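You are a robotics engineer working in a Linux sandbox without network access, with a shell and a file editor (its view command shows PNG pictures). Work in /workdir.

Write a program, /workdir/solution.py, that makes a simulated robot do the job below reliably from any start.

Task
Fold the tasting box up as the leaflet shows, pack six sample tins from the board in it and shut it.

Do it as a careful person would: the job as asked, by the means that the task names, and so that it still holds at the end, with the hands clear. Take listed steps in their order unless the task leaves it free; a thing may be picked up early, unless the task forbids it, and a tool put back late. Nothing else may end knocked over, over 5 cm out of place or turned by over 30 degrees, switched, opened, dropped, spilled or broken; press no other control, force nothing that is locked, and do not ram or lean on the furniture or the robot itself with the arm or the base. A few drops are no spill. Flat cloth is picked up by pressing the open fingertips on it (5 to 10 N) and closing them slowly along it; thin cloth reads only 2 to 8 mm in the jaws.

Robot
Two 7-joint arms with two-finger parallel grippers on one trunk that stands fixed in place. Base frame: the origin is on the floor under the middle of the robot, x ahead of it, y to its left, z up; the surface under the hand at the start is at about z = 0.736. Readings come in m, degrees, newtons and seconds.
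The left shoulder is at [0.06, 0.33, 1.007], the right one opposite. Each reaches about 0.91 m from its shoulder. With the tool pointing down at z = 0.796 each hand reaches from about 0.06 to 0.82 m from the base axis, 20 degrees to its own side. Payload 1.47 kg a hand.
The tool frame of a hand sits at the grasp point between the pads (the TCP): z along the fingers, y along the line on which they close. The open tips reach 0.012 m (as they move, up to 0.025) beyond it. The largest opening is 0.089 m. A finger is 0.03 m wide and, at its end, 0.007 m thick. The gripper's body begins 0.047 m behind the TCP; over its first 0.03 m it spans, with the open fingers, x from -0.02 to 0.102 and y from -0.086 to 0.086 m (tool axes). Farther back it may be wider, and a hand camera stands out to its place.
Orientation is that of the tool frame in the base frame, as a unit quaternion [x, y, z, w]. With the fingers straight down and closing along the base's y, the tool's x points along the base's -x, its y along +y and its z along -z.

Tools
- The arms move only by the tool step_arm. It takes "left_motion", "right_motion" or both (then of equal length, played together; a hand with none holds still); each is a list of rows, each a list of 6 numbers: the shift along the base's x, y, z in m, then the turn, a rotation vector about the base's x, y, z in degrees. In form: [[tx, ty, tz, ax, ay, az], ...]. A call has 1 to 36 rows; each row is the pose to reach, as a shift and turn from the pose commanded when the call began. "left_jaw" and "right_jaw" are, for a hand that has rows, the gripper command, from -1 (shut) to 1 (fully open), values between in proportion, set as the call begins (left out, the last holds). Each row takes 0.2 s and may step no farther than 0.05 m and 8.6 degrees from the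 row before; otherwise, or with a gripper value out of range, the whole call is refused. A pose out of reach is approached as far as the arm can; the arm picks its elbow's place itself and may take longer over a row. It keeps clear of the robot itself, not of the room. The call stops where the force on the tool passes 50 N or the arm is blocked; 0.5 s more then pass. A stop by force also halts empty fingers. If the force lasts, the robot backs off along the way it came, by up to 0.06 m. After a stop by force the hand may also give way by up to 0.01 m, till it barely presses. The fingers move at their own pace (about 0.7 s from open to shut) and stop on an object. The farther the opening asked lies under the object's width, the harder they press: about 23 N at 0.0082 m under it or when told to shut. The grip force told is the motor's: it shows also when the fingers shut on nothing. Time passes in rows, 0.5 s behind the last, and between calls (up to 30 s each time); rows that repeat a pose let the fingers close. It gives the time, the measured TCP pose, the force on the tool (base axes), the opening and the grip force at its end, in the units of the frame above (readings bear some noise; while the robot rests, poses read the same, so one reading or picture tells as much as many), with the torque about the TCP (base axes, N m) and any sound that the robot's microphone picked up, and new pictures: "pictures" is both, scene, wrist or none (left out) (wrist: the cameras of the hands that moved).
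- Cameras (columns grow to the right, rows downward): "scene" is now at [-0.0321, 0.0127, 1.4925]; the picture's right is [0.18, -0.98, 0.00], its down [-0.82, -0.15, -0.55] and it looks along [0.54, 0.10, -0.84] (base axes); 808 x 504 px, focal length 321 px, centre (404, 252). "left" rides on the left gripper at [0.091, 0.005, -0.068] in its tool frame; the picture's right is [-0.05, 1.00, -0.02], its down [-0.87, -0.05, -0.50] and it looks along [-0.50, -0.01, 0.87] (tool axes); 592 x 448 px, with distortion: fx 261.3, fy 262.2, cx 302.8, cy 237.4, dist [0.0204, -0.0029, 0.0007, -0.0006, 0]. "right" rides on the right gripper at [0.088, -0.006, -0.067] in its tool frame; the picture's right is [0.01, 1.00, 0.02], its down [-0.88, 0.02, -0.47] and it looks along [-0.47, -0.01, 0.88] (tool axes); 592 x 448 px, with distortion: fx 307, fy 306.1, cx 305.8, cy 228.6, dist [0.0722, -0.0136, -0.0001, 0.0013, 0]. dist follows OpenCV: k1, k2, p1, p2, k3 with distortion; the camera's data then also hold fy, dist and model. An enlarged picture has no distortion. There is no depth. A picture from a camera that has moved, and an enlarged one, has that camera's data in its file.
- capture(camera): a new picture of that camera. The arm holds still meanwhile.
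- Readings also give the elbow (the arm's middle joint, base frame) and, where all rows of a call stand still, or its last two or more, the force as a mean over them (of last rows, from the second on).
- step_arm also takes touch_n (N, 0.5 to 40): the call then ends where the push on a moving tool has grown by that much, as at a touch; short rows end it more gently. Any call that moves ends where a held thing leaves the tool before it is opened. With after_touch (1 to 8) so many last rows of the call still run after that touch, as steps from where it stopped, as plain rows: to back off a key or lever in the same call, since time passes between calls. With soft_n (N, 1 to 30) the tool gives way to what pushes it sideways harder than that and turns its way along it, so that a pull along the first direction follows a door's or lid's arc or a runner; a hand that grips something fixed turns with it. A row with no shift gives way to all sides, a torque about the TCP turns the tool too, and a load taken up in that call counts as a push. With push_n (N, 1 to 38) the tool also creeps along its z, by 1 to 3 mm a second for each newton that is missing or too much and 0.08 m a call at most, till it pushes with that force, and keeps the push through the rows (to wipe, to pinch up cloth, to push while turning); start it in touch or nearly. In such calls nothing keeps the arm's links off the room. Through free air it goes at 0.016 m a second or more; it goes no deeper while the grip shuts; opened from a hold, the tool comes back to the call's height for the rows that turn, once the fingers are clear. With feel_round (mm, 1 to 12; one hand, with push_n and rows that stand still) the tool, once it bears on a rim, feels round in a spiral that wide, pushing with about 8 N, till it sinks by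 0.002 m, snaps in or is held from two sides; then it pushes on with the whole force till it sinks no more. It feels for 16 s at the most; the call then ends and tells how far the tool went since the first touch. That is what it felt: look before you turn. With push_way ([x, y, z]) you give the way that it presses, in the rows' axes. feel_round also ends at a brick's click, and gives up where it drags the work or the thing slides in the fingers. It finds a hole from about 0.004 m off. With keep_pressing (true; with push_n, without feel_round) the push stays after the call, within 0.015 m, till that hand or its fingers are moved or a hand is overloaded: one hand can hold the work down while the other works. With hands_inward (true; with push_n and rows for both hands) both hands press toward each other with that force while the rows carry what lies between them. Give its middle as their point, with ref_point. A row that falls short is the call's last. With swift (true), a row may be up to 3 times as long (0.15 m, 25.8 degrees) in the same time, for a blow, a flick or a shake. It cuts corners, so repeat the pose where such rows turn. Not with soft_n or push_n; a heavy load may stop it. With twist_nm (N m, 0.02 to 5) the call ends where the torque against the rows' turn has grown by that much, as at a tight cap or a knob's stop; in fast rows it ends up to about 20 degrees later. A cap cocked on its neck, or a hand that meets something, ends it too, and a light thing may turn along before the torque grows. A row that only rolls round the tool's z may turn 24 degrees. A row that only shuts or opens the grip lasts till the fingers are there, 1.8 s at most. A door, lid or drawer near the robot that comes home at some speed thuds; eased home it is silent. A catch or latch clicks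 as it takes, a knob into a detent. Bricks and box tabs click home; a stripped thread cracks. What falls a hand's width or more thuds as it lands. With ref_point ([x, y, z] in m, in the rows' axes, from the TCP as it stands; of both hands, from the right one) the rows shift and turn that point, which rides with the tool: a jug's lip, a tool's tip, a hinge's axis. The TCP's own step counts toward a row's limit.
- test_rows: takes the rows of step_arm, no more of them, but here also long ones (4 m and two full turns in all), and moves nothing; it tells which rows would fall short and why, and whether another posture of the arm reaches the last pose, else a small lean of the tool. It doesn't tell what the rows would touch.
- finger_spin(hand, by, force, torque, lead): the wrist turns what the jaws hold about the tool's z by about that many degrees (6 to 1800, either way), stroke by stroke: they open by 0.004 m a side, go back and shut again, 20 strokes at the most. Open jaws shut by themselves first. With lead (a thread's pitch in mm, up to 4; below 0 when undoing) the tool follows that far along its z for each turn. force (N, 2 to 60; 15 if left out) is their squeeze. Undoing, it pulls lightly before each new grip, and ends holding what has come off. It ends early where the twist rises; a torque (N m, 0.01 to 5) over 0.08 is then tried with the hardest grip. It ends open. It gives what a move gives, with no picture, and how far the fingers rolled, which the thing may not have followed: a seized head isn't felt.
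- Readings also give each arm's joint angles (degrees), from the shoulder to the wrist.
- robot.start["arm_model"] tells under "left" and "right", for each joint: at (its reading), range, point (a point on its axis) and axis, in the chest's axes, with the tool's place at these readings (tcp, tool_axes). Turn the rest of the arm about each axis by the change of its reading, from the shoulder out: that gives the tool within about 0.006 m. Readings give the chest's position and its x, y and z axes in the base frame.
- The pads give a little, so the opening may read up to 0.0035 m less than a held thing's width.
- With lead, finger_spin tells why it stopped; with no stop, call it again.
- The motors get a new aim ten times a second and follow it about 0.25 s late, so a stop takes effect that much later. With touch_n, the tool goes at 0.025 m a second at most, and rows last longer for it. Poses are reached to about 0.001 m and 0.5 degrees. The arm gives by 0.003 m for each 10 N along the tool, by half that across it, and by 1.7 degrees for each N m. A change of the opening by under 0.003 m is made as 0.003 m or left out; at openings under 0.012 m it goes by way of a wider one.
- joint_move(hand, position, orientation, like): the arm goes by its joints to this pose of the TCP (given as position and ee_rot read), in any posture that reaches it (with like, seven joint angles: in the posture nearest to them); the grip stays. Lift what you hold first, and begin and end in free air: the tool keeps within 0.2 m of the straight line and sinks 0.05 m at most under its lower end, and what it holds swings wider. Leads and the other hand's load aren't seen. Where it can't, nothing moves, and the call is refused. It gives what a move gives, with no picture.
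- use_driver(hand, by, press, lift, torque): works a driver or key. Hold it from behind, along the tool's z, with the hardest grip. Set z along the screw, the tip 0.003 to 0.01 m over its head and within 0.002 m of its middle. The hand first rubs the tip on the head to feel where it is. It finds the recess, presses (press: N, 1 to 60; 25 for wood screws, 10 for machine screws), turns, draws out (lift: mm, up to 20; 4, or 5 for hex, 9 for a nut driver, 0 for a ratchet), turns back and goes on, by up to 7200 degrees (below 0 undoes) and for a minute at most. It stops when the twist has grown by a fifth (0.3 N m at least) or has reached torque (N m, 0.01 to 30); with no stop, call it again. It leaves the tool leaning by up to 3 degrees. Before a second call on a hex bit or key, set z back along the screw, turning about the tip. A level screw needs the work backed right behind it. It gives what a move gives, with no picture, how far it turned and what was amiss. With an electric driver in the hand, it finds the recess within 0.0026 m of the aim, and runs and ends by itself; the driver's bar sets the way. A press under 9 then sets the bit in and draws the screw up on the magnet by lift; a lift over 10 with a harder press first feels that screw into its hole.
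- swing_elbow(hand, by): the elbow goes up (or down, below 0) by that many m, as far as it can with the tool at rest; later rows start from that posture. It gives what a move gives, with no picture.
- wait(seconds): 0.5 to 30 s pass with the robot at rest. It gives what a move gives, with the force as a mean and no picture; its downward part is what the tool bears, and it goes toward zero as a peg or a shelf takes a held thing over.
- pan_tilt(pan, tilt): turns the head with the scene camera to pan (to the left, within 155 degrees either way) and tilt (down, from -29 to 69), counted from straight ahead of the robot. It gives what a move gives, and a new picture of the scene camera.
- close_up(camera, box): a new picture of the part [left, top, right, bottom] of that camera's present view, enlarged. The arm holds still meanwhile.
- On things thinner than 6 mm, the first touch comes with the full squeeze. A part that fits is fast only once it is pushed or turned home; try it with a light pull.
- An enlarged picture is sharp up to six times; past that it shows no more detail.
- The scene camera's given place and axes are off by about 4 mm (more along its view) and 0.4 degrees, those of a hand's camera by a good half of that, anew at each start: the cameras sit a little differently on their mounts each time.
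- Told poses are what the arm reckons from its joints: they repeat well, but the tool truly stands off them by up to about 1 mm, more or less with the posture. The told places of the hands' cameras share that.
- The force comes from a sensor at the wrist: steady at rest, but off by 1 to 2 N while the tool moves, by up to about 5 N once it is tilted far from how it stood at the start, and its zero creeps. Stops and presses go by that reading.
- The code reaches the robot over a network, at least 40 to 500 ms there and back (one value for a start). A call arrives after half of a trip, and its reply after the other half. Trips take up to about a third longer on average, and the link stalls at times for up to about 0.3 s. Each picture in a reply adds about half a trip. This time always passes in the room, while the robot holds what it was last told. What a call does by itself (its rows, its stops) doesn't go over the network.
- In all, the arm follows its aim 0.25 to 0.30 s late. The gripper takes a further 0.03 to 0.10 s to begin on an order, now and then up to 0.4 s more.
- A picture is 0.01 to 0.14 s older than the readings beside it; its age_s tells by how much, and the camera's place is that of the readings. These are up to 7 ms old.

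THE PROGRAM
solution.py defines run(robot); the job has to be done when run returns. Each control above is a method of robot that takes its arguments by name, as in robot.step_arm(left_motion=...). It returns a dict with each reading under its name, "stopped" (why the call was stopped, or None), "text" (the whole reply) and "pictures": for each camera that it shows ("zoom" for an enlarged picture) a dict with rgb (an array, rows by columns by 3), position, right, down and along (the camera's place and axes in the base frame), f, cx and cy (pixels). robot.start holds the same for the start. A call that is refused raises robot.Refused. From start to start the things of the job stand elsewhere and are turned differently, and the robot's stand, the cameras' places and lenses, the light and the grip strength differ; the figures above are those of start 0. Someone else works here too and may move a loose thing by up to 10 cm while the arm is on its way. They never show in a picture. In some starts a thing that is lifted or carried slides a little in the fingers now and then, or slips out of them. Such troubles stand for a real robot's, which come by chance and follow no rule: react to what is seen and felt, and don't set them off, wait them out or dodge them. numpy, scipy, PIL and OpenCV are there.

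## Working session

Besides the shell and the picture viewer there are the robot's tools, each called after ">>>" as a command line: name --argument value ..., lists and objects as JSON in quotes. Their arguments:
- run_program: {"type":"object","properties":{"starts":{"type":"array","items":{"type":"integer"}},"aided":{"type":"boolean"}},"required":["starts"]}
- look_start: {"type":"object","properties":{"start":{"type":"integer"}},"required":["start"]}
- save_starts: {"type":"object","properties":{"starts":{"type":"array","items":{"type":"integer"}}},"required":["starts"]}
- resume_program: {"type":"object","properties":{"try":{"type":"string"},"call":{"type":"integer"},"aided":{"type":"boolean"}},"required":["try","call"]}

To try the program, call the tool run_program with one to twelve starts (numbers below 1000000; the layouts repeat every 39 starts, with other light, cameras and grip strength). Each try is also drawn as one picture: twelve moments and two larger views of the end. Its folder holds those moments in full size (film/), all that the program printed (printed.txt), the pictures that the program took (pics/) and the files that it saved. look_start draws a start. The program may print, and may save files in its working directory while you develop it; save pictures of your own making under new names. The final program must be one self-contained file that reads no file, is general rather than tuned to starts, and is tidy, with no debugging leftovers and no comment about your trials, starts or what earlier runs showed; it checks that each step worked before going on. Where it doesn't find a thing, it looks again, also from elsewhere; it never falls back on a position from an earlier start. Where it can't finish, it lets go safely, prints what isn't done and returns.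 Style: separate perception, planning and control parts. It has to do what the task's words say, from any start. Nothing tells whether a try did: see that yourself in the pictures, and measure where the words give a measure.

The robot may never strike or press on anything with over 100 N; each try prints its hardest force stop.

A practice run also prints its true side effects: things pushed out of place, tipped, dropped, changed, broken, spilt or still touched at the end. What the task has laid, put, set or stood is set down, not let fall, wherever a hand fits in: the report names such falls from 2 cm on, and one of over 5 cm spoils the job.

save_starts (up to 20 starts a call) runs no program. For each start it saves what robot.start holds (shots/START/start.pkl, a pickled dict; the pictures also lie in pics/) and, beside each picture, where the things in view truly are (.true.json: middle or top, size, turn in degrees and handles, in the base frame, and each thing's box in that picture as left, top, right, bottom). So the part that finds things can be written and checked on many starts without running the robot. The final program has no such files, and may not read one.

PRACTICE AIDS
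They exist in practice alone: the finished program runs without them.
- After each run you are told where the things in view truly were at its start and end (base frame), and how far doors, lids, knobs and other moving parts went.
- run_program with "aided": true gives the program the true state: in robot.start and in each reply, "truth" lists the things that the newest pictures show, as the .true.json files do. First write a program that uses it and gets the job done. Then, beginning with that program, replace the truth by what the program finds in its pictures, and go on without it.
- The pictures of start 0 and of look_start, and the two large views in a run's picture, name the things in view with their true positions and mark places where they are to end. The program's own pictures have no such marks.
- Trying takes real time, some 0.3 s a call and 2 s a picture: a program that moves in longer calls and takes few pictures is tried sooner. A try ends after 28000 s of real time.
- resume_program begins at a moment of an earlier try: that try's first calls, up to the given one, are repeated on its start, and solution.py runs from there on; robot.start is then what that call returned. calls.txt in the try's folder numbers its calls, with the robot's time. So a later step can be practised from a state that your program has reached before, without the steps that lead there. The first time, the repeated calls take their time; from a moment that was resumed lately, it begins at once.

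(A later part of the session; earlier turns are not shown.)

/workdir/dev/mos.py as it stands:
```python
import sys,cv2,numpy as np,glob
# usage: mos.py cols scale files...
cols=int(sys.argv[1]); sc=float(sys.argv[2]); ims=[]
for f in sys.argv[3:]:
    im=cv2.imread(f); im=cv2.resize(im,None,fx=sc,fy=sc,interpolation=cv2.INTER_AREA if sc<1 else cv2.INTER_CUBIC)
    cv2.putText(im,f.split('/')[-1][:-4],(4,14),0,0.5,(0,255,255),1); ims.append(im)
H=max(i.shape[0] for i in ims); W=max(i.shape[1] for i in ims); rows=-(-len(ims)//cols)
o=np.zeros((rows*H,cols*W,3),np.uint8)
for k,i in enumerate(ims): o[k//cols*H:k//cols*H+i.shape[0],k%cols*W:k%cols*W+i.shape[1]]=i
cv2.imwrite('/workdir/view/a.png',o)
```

View /workdir/view/a.png

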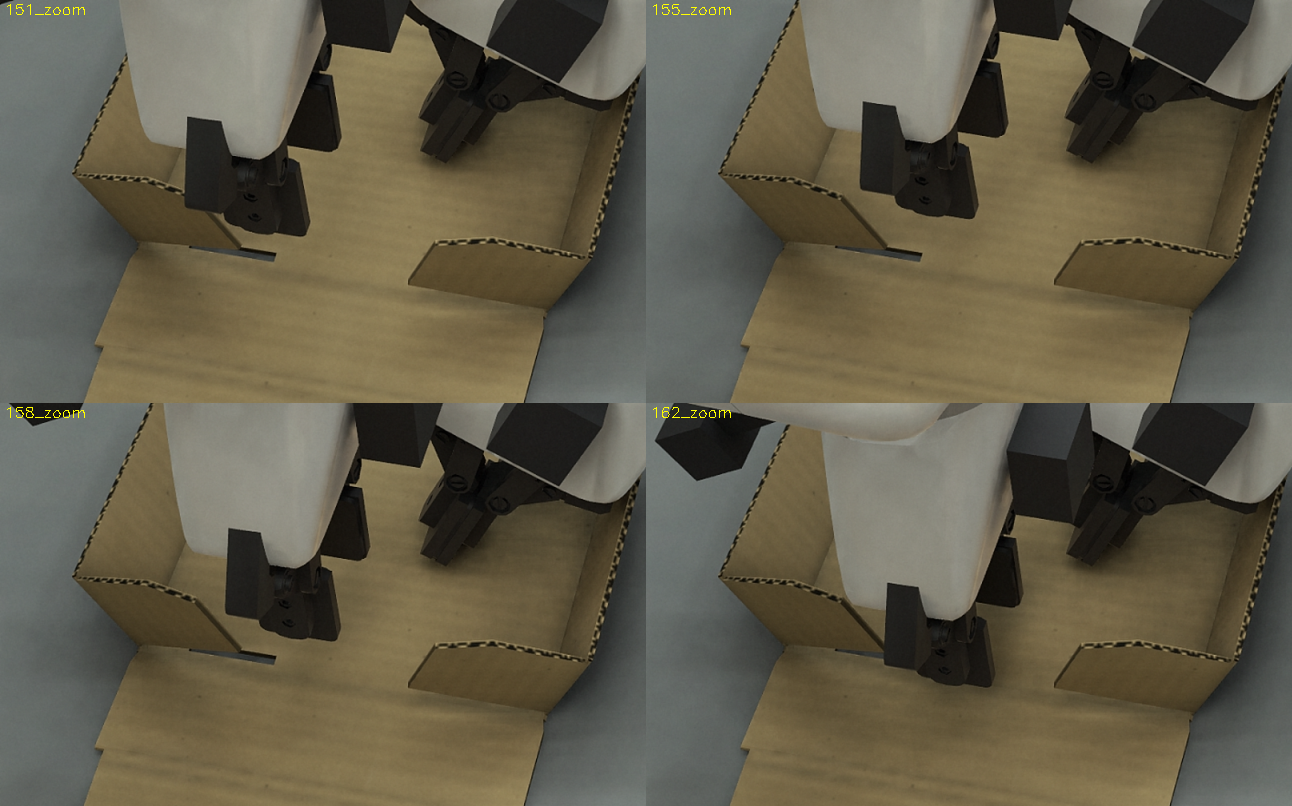

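```bash
cd /workdir && ls && cat dev/lib0.py
```

```text
dev
pics
runs
shots
solution.py
start0
view
import numpy as np, json, pickle
from scipy.spatial.transform import Rotation as Rot

np.set_printoptions(suppress=True,precision=1,linewidth=150)
def unit(v):
    v=np.asarray(v,float); return v/np.linalg.norm(v)
def frame(z,y=None,x=None):
    z=unit(z)
    if y is not None:
        y=np.asarray(y,float); y=unit(y-z*(y@z)); x=np.cross(y,z)
    else:
        x=np.asarray(x,float); x=unit(x-z*(x@z)); y=np.cross(z,x)
    return np.column_stack([x,y,z])
def rot(axis,deg): return Rot.from_rotvec(unit(axis)*np.radians(deg)).as_matrix()
class Bot:
    def __init__(s,robot):
        s.r=robot; s.truth={}; s.take(robot.start); s.cmd={h:s.pose(h) for h in('left','right')}
    def take(s,r):
        if 'left_position' in r: s.last=r
        for t in r.get('truth') or []:
            s.truth[t['name'].replace('tasting box ','')]=t
        s.fresh={t['name'].replace('tasting box ',''):t for t in r.get('truth') or []}
        return r
    def pose(s,h): return np.array(s.last[h+'_position'],float),Rot.from_quat(s.last[h+'_ee_rot']).as_matrix()
    def sync(s,h): s.cmd[h]=s.pose(h)
    def F(s,h): return np.array(s.last[h+'_ft_force'])
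    def path(s,paths,step=0.03,dstep=7,jaw={},**kw):
        n=len(next(iter(paths.values()))); dense={h:[] for h in paths}; prev=dict(s.cmd)
        for i in range(n):
            k=1
            for h in paths:
                p,R=paths[h][i]
                k=max(k,np.linalg.norm(np.array(p)-prev[h][0])/step,np.degrees(Rot.from_matrix(R@prev[h][1].T).magnitude())/dstep)
            k=int(np.ceil(k-1e-6))
            for h in paths:
                p,R=paths[h][i]; p=np.array(p,float); p0,R0=prev[h]; rv=Rot.from_matrix(R@R0.T).as_rotvec()
                dense[h]+=[(p0+(p-p0)*j/k,Rot.from_rotvec(rv*j/k).as_matrix()@R0) for j in range(1,k+1)]
                prev[h]=(p,R)
        N=len(next(iter(dense.values())))
        for a in range(0,N,36):
            args=dict(kw)
            if a+36<N: args.pop('pictures',None)
            for h in paths:
                p0,R0=s.cmd[h]
                args[h+'_motion']=[[*map(float,p-p0),*map(float,np.degrees(Rot.from_matrix(R@R0.T).as_rotvec()))] for p,R in dense[h][a:a+36]]
                if h in jaw and a==0: args[h+'_jaw']=float(np.clip(jaw[h]/0.089*2-1,-1,1))
            r=s.take(s.r.step_arm(**args))
            for h in paths: s.cmd[h]=dense[h][min(N,a+36)-1]
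            extra=[l for l in r['text'].split('\n') if not l.startswith(('left_','right_','clock','chest','head','left joints','right joints','stops so far'))]
            if extra: print('  >',' | '.join(extra).replace('the force on the tool changed by as much as was asked; the commanded pose now lies on the row\'s line, as far along as the tool got','touch')[:300])
            if r['stopped']:
                for h in paths: s.sync(h)
                break
        return r
    def go(s,h,p,R=None,jaw=None,**kw):
        return s.path({h:[(np.array(p,float),s.cmd[h][1] if R is None else R)]},jaw={} if jaw is None else {h:jaw},**kw)
    def jaw(s,h,g): return s.go(h,*s.cmd[h],jaw=g)
    def jmove(s,h,p,R,like=None):
        kw={} if like is None else dict(like=list(map(float,like)))
        r=s.take(s.r.joint_move(hand=h,position=list(map(float,p)),orientation=list(map(float,Rot.from_matrix(R).as_quat())),**kw))
        s.cmd[h]=(np.array(p,float),R)
        if r['stopped']: print('jm stopped',r['stopped']); s.sync(h)
        return r
    def zoom(s,cam,P,half,pic=None):
        p=pic or s.take(s.r.capture(camera=cam))['pictures'][cam]
        d=np.array(P)-p['position']; z=d@p['along']; u=p['cx']+p['f']*(d@p['right'])/z; v=p['cy']+p['f']*(d@p['down'])/z
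        H,W=p['rgb'].shape[:2]; hw=p['f']*half/z; hh=hw*H/W
        return s.take(s.r.close_up(camera=cam,box=[int(max(0,u-hw)),int(max(0,v-hh)),int(min(W,u+hw)),int(min(H,v+hh))]))
DOWN=frame([0,0,-1],y=[0,1,0])
def tipz(g):
    s=(g*500-9.0)/55; return (-30+55*np.sqrt(1-s*s))/1000
class Box:
    def __init__(s,t):
        s.o=np.array([*t['centre'][:2],t['foot_top_z'][0]]); s.R=rot([0,0,1],t['yaw']+90)
    def pose(s,pt,R,tool=(0,0,0)):
        R=s.R@R; return s.o+s.R@np.array(pt,float)/1000-R@np.array(tool,float)/1000,R
    def where(s,pose,tool=(0,0,0)):
        return (pose[0]+pose[1]@np.array(tool,float)/1000-s.o)@s.R*1000
U,V,Z=np.eye(3)
def st(b,*names):
    t=b.truth['tasting box']
    return ' '.join(f"{n}={b.fresh[n]['now'] if n in b.fresh else None}" for n in names)+f" box {t['centre']} {t['yaw']} {t['tilt']} FL {b.last['left_ft_force']} FR {b.last['right_ft_force']} t={b.last['clock']}"
def rad(a): return np.radians(a)
def lean(y,toward=None,deg=0):
    R=frame(-Z,y=y)
    return R if not deg else rot(np.cross(Z,toward),deg)@R
def finger_pts(g):
    zt=tipz(g)*1000; h=g*500; P=[]
    for s in(1,-1):
        for x in(1,-1):
            for d in np.arange(0,39,2.):
                P+=[(15*x,s*h,zt-d),(15*x,s*(h+6),zt-d)]
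                if d>=8: P.append((8*x,s*(h+12.7),zt-d))
    return np.array(P)
def lowest(R,g):
    P=finger_pts(g); z=(P@R.T)[:,2]; return P[z<z.min()+0.3].mean(0)
class Ex:
    def __init__(s,robot):
        s.robot=robot; s.b=Bot(robot); s.sc=s.b.take(robot.capture(camera='scene'))['pictures']['scene']
        s.z0=s.b.truth['tasting box']['foot_top_z'][0]; s.loc()
    def loc(s):
        T=s.b.truth; s.B=Box(T['tasting box']); s.B.o[2]=s.z0
    def log(s,tag,*n): print(tag,st(s.b,*n))
    def shot(s,pt=(0,0,20),half=0.16): s.b.zoom('scene',s.B.pose(pt,DOWN)[0],half,s.sc)
    def up(s,h,z=90,jaw=None):
        p,R=s.b.cmd[h]; s.b.go(h,[p[0],p[1],max(p[2],s.z0+z/1000)],jaw=jaw); s.b.sync(h)
    def over(s,h,pt,R,tool,g,z=75):
        s.up(h,z+25); s.travel(h,*s.B.pose((pt[0],pt[1],max(z,pt[2])),R,tool),jaw=g)
        if s.b.go(h,*s.B.pose(pt,R,tool),touch_n=6)['stopped']: s.shot(); raise Exception('bump')
    def hold(s,h,uv,R,g=0,N=16):
        b,B=s.b,s.B; t=lowest(R,g); s.over(h,(*uv,9),R,t,g)
        b.go(h,*B.pose((*uv,-3),R,t),touch_n=3,step=0.003)
        b.path({h:[b.cmd[h]]*5},push_n=N,soft_n=1,keep_pressing=True,push_way=[0,0,-1]); b.sync(h); s.log('hold %s'%B.where(b.pose(h),t))
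    def hook_tool(s,R,out,g): return np.array([0,np.sign(R[:,1]@out)*g*500,tipz(g)*1000])
    def edge_lift(s,h,H,out,L,R,g=0.03,top=45,N=11,name=(),dive=0):
        b,B=s.b,s.B; H=np.array(H,float); t=s.hook_tool(R,out,g); e=lambda a:out*np.cos(rad(a))+Z*np.sin(rad(a))
        p=H+out*(L+5); p[2]=6; s.over(h,p,R,t,g); p[2]=-3
        b.go(h,*B.pose(p,R,t),touch_n=3,step=0.0015); s.log('table %s'%B.where(b.pose(h),t))
        b.path({h:[b.cmd[h]]*4},push_n=2.5,push_way=[0,0,-1]); s.log('seat %s'%B.where(b.pose(h),t))
        b.take(s.robot.step_arm(**{h+'_motion':[[*(B.R@(-out*d+0.4*Z)/1000),0,0,0] for d in np.arange(1,14)*0.8]},touch_n=4)); w=B.where(b.pose(h),t); s.log('edge %s %.1f'%(w,(w-H)@out-L))
        def rel(ds,a): 
            b.take(s.robot.step_arm(**{h+'_motion':[[*(B.R@d/1000),0,0,0] for d in ds]},push_n=N,push_way=list(-B.R@e(a-dive)))); b.sync(h); s.log('lift %s'%B.where(b.pose(h),t),*name)
        rel([0.2*Z]*6+[L*(e(a)-e(0)) for a in top*np.linspace(0,1,15)[1:]**1.6],min(top/3,10))
        if np.linalg.norm(b.F(h))<2: raise Exception('slipped')
        b.go(h,b.cmd[h][0]+B.R@(out*0.02+Z*0.003)); s.log('rest',*name)
    def push_over(s,h,H,out,L,R,a0,a1,g=0.03,name=(),d0=16,d1=9):
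        b,B=s.b,s.B; H=np.array(H,float); t=s.hook_tool(R,out,g); e=lambda a:out*np.cos(rad(a))+Z*np.sin(rad(a))
        ap=np.degrees(np.arctan2(-R[2,2],-R[:,2]@out))
        def P(a): return H+L*e(a)+1.5*e(a-90)-np.interp(a,[a0,70],[d0,d1])*e(max(a,ap))
        p=P(a0)+out*8
        b.path({h:[B.pose([p[0],p[1],B.where(b.cmd[h],t)[2]],R,t),B.pose(p,R,t)]})
        b.path({h:[B.pose(P(a),R,t) for a in np.linspace(a0,a1,18)]}); s.log('over',*name)
        b.path({h:[B.pose(P(a),R,t) for a in np.linspace(a1,a1-80,6)]+[B.pose(P(a1-80)+Z*25,R,t)]}); s.log('rest',*name)
    def ear(s,h,su,sv,R,a1=135,r=42,name=()):
        b,B=s.b,s.B; H=np.array([su*65.5,sv*96.5,0]); e=lambda a:su*U*np.cos(rad(a))-sv*V*np.sin(rad(a))
        t=np.array([0,0,24.2]); Q=(finger_pts(0)-t)@R.T; zt=22; Q=Q[Q[:,2]<46-zt]
        def P(a):
            n=e(a+90); return H+r*e(a)-n*(1.5+(Q@n).max())+Z*zt
        s.over(h,P(0)+sv*V*22,R,t,0)
        b.path({h:[B.pose(P(a),R,t) for a in np.linspace(0,a1,18)]}); s.log('ear',*name)
        b.path({h:[B.pose(P(a),R,t) for a in np.linspace(a1,a1-80,6)]+[B.pose(P(a1-80)+Z*45,R,t)]}); s.log('rest',*name)
    def travel(s,h,p,R,jaw=None):
        b=s.b; p0,R0=b.cmd[h]; sh=np.array([0.06,0.33 if h=='left' else -0.33,0]); p=np.array(p,float)
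        def split(R):
            ax=np.cross(-Z,R[:,2]); n=np.linalg.norm(ax); tv=ax/max(n,1e-9)*np.arctan2(n,-R[2,2]); x=Rot.from_rotvec(-tv).apply(R[:,0]); return tv,np.degrees(np.arctan2(x[1],x[0]))
        az=lambda p,R:np.degrees(np.arctan2(*(p-0.247*R[:,2]-sh)[1::-1]))
        t0,y0=split(R0); t1,y1=split(R); j=b.last[h+'_joint angles'][6]*(1 if h=='left' else -1)-(az(p,R)-az(p0,R0))
        dy=(y1-y0+j+180)%360-180-j
        def at(f,k): return (p0+(p-p0)*f,Rot.from_rotvec(t0+(t1-t0)*f).as_matrix()@rot(Z,y0+dy*k+180)@DOWN)
        J={} if jaw is None else {h:jaw}
        if abs(dy)<40: return b.path({h:[at(1,1)]},jaw=J)
        b.path({h:[at(1,0)]},jaw=J)
        n=int(abs(dy)//170)+1
        for i in range(n): b.path({h:[at(1,(i+1)/n)]},dstep=20,swift=True)
        print('turned',dy,b.last[h+'_joint angles'])
    def lift2(s,h,H,out,L,R,g=0.036,top=45,N=8,name=(),steps=(0.25,0.6,1)):
        b,B=s.b,s.B; H=np.array(H,float); t=s.hook_tool(R,out,g); e=lambda a:out*np.cos(rad(a))+Z*np.sin(rad(a))
        def rel(ds,**kw):
            p,R=b.cmd[h]; return b.path({h:[(p+B.R@d/1000,R) for d in ds]},**kw)
        p=H+out*(L+5); p[2]=6; s.over(h,p,R,t,g); F0=b.F(h); F=lambda:(b.F(h)-F0)@B.R; p[2]=-3
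        b.go(h,*B.pose(p,R,t),touch_n=3,step=0.0015)
        for i in range(4):
            if F()[2]>1.5: break
            rel([-Z*1.0])
        rel([Z*(F()[2]*0.3+0.1)]); w=B.where(b.pose(h),t); print('seat',i,w,F())
        d=(w-H)@out-L
        for i in range(6):
            rel([-out*d*k/3 for k in(1,2,3)]); n=F()@out; print('pre',B.where(b.pose(h),t),F())
            if n>N-2: break
            d=min(2.5,(N-n)/3.5)
        a0=0
        for f in steps:
            a1=top*f; d=np.clip((N-F()@e(a0))/3.5,-2,2)
            rel([L*(e(a0+(a1-a0)*k)-e(a0))-e(a1)*d*k for k in np.linspace(0,1,5)[1:]]); a0=a1; s.log('lift %s %.1f %.1f'%(B.where(b.pose(h),t),F()@e(a0),F()@e(a0-90)),*name)
        rel([out*22+Z*3]); s.log('rest',*name)
```

```bash
cd /workdir && cat dev/e4.py; echo ------; cat dev/e5.py; echo -----; cat dev/last.sh; cat dev/rect.py; cat dev/survey.py; ls runs 2>/dev/null | tail -20; ls -d */
```

```text
def run(robot):
    x=Ex(robot)
    def side(h,sv):
        n=(h+' side',); R=lean(V,sv*V,8)
        x.edge_lift(h,(0,sv*86.5,1.5),sv*V,48.2,R,g=0.036,name=n)
        x.push_over(h,(0,sv*86.5,1.5),sv*V,48.2,R,22,140,g=0.036,name=n)
    def ears(h,sv):
        for su,n in((-1,' front ear'),(1,' back ear')):
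            x.ear(h,su,sv,lean(V,sv*V,15),a1=155,name=(h+' side',h+n))
    side('right',-1)
    x.hold('right',(0,-35),lean(V,-V,25)); x.loc()
    side('left',1); x.loc()
    ears('left',1); x.shot()
    x.hold('left',(0,35),lean(V,V,25)); x.loc()
    ears('right',-1); x.shot()
    x.up('right'); x.up('left',150); x.b.go('right',x.b.cmd['right'][0]+[0,-0.15,0.05]); x.b.go('left',x.b.cmd['left'][0]+[0,0.15,0]); x.shot()
------
def run(robot):
    x=Ex(robot); b=x.b
    n=('front wall','wall top','inner wall'); R=lean(U,-U,8); h='left'
    x.up('left',60)
    x.hold('right',(25,-30),lean(-V,-V+0.4*U,28)); x.loc(); B=x.B
    x.lift2('left',(-69,0,1.5),-U,99.5,R,name=n,top=36,N=6)
    n+=('left side','right side','left front ear','right front ear')
    R=lean(U); g=0.034; t=np.array([0,17,tipz(g)*1000]); v=8
    e=lambda a:-U*np.cos(rad(a))+Z*np.sin(rad(a)); H=np.array([-69,v,1.5])
    P=lambda u,z:B.pose((u,v,z),R,t)
    b.path({h:[P(-192,60),P(-192,3)]},jaw={h:g},step=0.015)
    def E(a,d): q=H+99*e(a)-U*13-Z*d; return P(q[0],q[2])
    b.path({h:[E(a,np.interp(a,[10,40],[15,14])) for a in np.arange(10,61,5)]}); x.log('60',*n)
    b.path({h:[E(a,14) for a in np.arange(65,101,5)]}); x.log('100',*n); x.shot((-50,0,40),0.13)
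    for u,z in ((-52,78),(-42,66),(-39,56),(-39,50),(-39,43),(-38,30),(-38,18)):
        r=b.go(h,*P(u,z),step=0.004,touch_n=25); x.log((u,z),*n)
        if z in(66,50,18): x.shot((-50,0,40),0.13)
        if r['stopped']: break
-----
#!/bin/bash
cd /workdir; date; d=$(ls -d runs/* | tail -1); head -c -1900 $d/printed.txt | grep -v ': touch' | head -${1:-30}; echo; tail -${2:-14} $d/calls.txt | sed 's/ s step_arm//' | tr '\n' ';'; python3 dev/mos.py ${3:-2} ${4:-0.8} $d/pics/*zoom.png
import json,cv2,numpy as np
from scipy.spatial.transform import Rotation as Rot
def load(f):
    p=json.load(open(f+'.json')); p={k:(np.array(v) if isinstance(v,list) else v) for k,v in p.items()}; p['rgb']=cv2.imread(f+'.png')[...,::-1].copy(); return p
def proj(p,P):
    d=P-p['position']; z=d@p['along']; x=d@p['right']/z; y=d@p['down']/z
    if p.get('dist') is not None:
        k1,k2,p1,p2,k3=p['dist']; r=x*x+y*y; g=1+k1*r+k2*r*r+k3*r**3
        x,y=x*g+2*p1*x*y+p2*(r+2*x*x),y*g+p1*(r+2*y*y)+2*p2*x*y
    return np.stack([p['cx']+p['f']*x,p['cy']+p.get('fy',p['f'])*y],-1)
def ortho(p,o,u,v,ur,vr,s,grid=10):
    U,V=np.meshgrid(np.arange(ur[0],ur[1],1/s),np.arange(vr[0],vr[1],1/s))
    q=proj(p,o+(U[...,None]*u+V[...,None]*v)/1000).astype(np.float32)
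    im=cv2.remap(p['rgb'],q[...,0],q[...,1],cv2.INTER_CUBIC)[...,::-1].copy()
    if grid:
        ov=im.copy()
        for a in range(int(np.ceil(ur[0]/grid))*grid,ur[1],grid):
            x=int((a-ur[0])*s); cv2.line(ov,(x,0),(x,9999),(0,0,255) if a%(5*grid)==0 else (255,255,0),1)
        for a in range(int(np.ceil(vr[0]/grid))*grid,vr[1],grid):
            x=int((a-vr[0])*s); cv2.line(ov,(0,x),(9999,x),(0,0,255) if a%(5*grid)==0 else (255,255,0),1)
        im=cv2.addWeighted(im,0.7,ov,0.3,0)
        for a in range(int(np.ceil(ur[0]/grid/2))*grid*2,ur[1],grid*2): cv2.putText(im,str(a),(int((a-ur[0])*s),10),0,0.35,(0,255,255))
        for a in range(int(np.ceil(vr[0]/grid/2))*grid*2,vr[1],grid*2): cv2.putText(im,str(a),(0,int((a-vr[0])*s)),0,0.35,(0,255,255))
    return im
import json,glob,pickle,numpy as np,cv2
for s in range(40):
    th={}
    tins=set()
    for c in ['scene','left','right']:
        for t in json.load(open(f'shots/{s}/pics/000_{c}.true.json'))['things']:
            th[t['name']]=t
            if t['name']=='sample tin': tins.add(tuple(t['centre']))
    b=th['tasting box']; fw=th.get('tasting box front wall'); bw=th.get('tasting box back wall')
    a=np.radians(b['yaw']+90); d=[np.cos(a),np.sin(a)]
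    print(s,b['centre'],b['size'],b['yaw'],'lid dir %.0f'%np.degrees(np.arctan2(d[1],d[0])),th['tasting box inside']['size'],'board',[th.get('board',{}).get(k) for k in ('centre','size','yaw')],len(tins),th['sample tin']['size'],[n for n in th if not n.startswith('tasting') and n not in('board','sample tin')])
ims=[pickle.load(open(f'shots/{s}/start.pkl','rb'))['pictures']['scene']['rgb'][40:380,130:630] for s in range(40)]
for k in range(0,40,12):
    sub=ims[k:k+12]
    while len(sub)<12: sub.append(sub[0]*0)
    cv2.imwrite(f'view/sv{k}.png',np.vstack([np.hstack(sub[i:i+4]) for i in (0,4,8)])[...,::-1])
002_start1
004_start2
005_start2
006_start2
007_start2
008_start2
009_start2
010_start2
011_start2
012_start2
013_start2
014_start2
015_start2
016_start2
dev/
pics/
runs/
shots/
start0/
view/
```

View /workdir/start0/pics/000_scene.png

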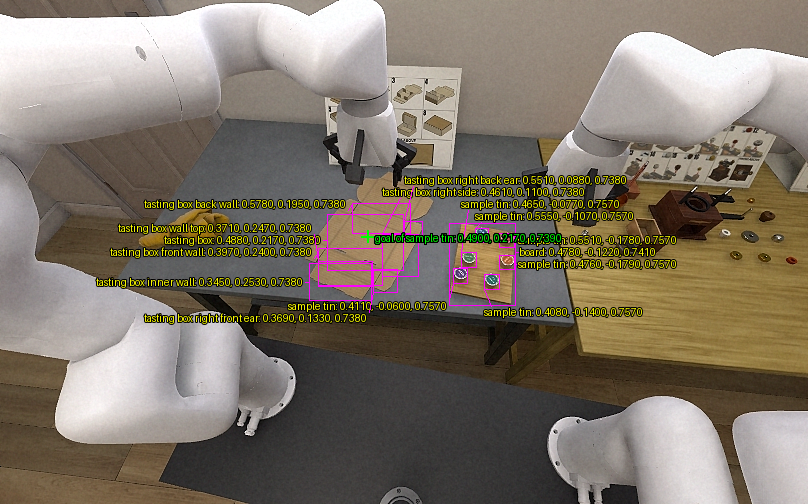

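```bash
cd /workdir && ls runs/016_start2 runs/016_start2/pics runs/016_start2/film; cat runs/016_start2/printed.txt | cut -c1-260; tail -45 runs/016_start2/calls.txt | tr '\n' ';'
```

```text
runs/016_start2:
calls.txt
film
film.png
pics
printed.txt
solution.py

runs/016_start2/film:
00_208s.png
01_210s.png
02_210s.png
03_223s.png
04_223s.png
05_235s.png
06_235s.png
07_248s.png
08_248s.png
09_261s.png
10_261s.png
11_270s.png

runs/016_start2/pics:
124_scene.json
124_scene.png
151_zoom.json
151_zoom.png
155_zoom.json
155_zoom.png
158_zoom.json
158_zoom.png
162_zoom.json
162_zoom.png
turned -180.19129517253796 [58.3, 47.8, -34.4, 79.4, 59.9, 63.0, 11.3]
  > stopped in row 4 (right hand): touch
hold [ 25.4 -28.2  -0.1]  box [0.555, 0.161, 0.744] -97.0 0 FL [0.7, -0.1, 0.2] FR [-1.9, -0.8, 14.6] t=226.7
  > stopped in row 5 (left hand): touch
seat 1 [-173.5   -0.     1.1] [-0.2  0.3  0. ]
pre [-169.4   -0.3    1.2] [-2.9 -0.2 -0.6]
pre [-168.9    0.1    1.1] [-4.5 -0.3  0.1]
lift [-167.4    0.5   15.4] 3.7 1.3 front wall=5.4 wall top=3.2 inner wall=2.8 box [0.555, 0.161, 0.744] -97.0 0 FL [-2.6, 0.6, -0.5] FR [-1.0, -0.3, 15.3] t=241.7
lift [-159.4    0.2   37.3] 0.4 0.8 front wall=0.0 wall top=0.2 inner wall=0.4 box [0.556, 0.161, 0.744] -97.0 0 FL [0.5, -0.5, -0.4] FR [-1.1, -0.4, 15.5] t=244.2
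lift [-146.9    0.4   57.8] 0.3 0.6 front wall=0.0 wall top=0.2 inner wall=0.4 box [0.556, 0.161, 0.744] -97.0 0 FL [0.6, -0.2, -0.1] FR [-0.9, -0.4, 15.4] t=245.9
rest front wall=0.0 wall top=0.2 inner wall=0.4 box [0.556, 0.161, 0.744] -97.0 0 FL [0.8, -0.2, -0.3] FR [-0.3, -0.2, 15.4] t=247.8
60 front wall=0.0 wall top=0.2 inner wall=0.4 left side=64.1 right side=66.2 left front ear=77.8 right front ear=76.0 box [0.556, 0.161, 0.744] -97.0 0 FL [0.4, -0.6, 0.3] FR [-0.4, 0.0, 15.5] t=254.3
100 front wall=0.0 wall top=0.2 inner wall=0.4 left side=64.1 right side=66.2 left front ear=77.8 right front ear=76.0 box [0.556, 0.161, 0.744] -97.0 0 FL [0.5, -0.8, -0.1] FR [-0.5, -0.1, 15.7] t=256.8
(-52, 78) front wall=0.0 wall top=0.2 inner wall=0.4 left side=64.1 right side=66.2 left front ear=77.8 right front ear=76.0 box [0.556, 0.161, 0.744] -97.0 0 FL [0.5, -0.2, -0.7] FR [-0.3, -0.2, 15.7] t=259.1
(-42, 66) front wall=0.0 wall top=0.2 inner wall=0.4 left side=64.1 right side=66.2 left front ear=77.8 right front ear=76.0 box [0.556, 0.161, 0.744] -97.0 0 FL [0.4, -0.1, 0.4] FR [-0.2, 0.1, 15.4] t=260.9
(-39, 56) front wall=0.0 wall top=0.2 inner wall=0.4 left side=64.1 right side=66.2 left front ear=77.8 right front ear=76.0 box [0.556, 0.161, 0.744] -97.0 0 FL [0.8, -0.4, -0.3] FR [-0.3, -0.2, 15.5] t=263.0
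(-39, 50) front wall=0.0 wall top=0.2 inner wall=0.4 left side=64.1 right side=66.2 left front ear=77.8 right front ear=76.0 box [0.556, 0.161, 0.744] -97.0 0 FL [0.8, -0.5, 0.5] FR [-0.4, -0.1, 15.6] t=264.3
(-39, 43) front wall=0.0 wall top=0.2 inner wall=0.4 left side=64.1 right side=66.2 left front ear=77.8 right front ear=76.0 box [0.556, 0.161, 0.744] -97.0 0 FL [0.7, -0.5, 0.1] FR [-0.2, 0.0, 15.5] t=266.2
(-38, 30) front wall=0.0 wall top=0.2 inner wall=0.4 left side=64.1 right side=66.2 left front ear=77.8 right front ear=76.0 box [0.556, 0.161, 0.744] -97.0 0 FL [0.5, -0.3, 0.0] FR [-0.4, 0.0, 15.5] t=267.9
(-38, 18) front wall=0.0 wall top=0.2 inner wall=0.4 left side=64.1 right side=66.2 left front ear=77.8 right front ear=76.0 box [0.556, 0.161, 0.744] -97.0 0 FL [0.8, -0.3, 0.3] FR [0.0, 0.0, 15.3] t=269.4
82 189.7 s step_arm;83 191.6 s step_arm;84 193.1 s step_arm;85 195.4 s step_arm;86 197.8 s step_arm;87 200.5 s step_arm;88 204.3 s step_arm;89 206.3 s step_arm;90 208.0 s step_arm;91 210.0 s step_arm;92 210.3 s capture;93 211.8 s step_arm;94 213.5 s step_arm;95 215.4 s step_arm;96 217.4 s step_arm;97 219.3 s step_arm;98 222.8 s step_arm;99 224.8 s step_arm;100 226.7 s step_arm;101 228.0 s step_arm;102 229.1 s step_arm;103 232.8 s step_arm;104 234.7 s step_arm;105 235.8 s step_arm;106 236.9 s step_arm;107 238.4 s step_arm;108 240.0 s step_arm;109 241.7 s step_arm;110 244.2 s step_arm;111 245.9 s step_arm;112 247.8 s step_arm;113 250.4 s step_arm;114 254.3 s step_arm;115 256.8 s step_arm;116 257.2 s close_up;117 259.1 s step_arm;118 260.9 s step_arm;119 261.3 s close_up;120 263.0 s step_arm;121 264.3 s step_arm;122 264.7 s close_up;123 266.2 s step_arm;124 267.9 s step_arm;125 269.4 s step_arm;126 269.8 s close_up;
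```

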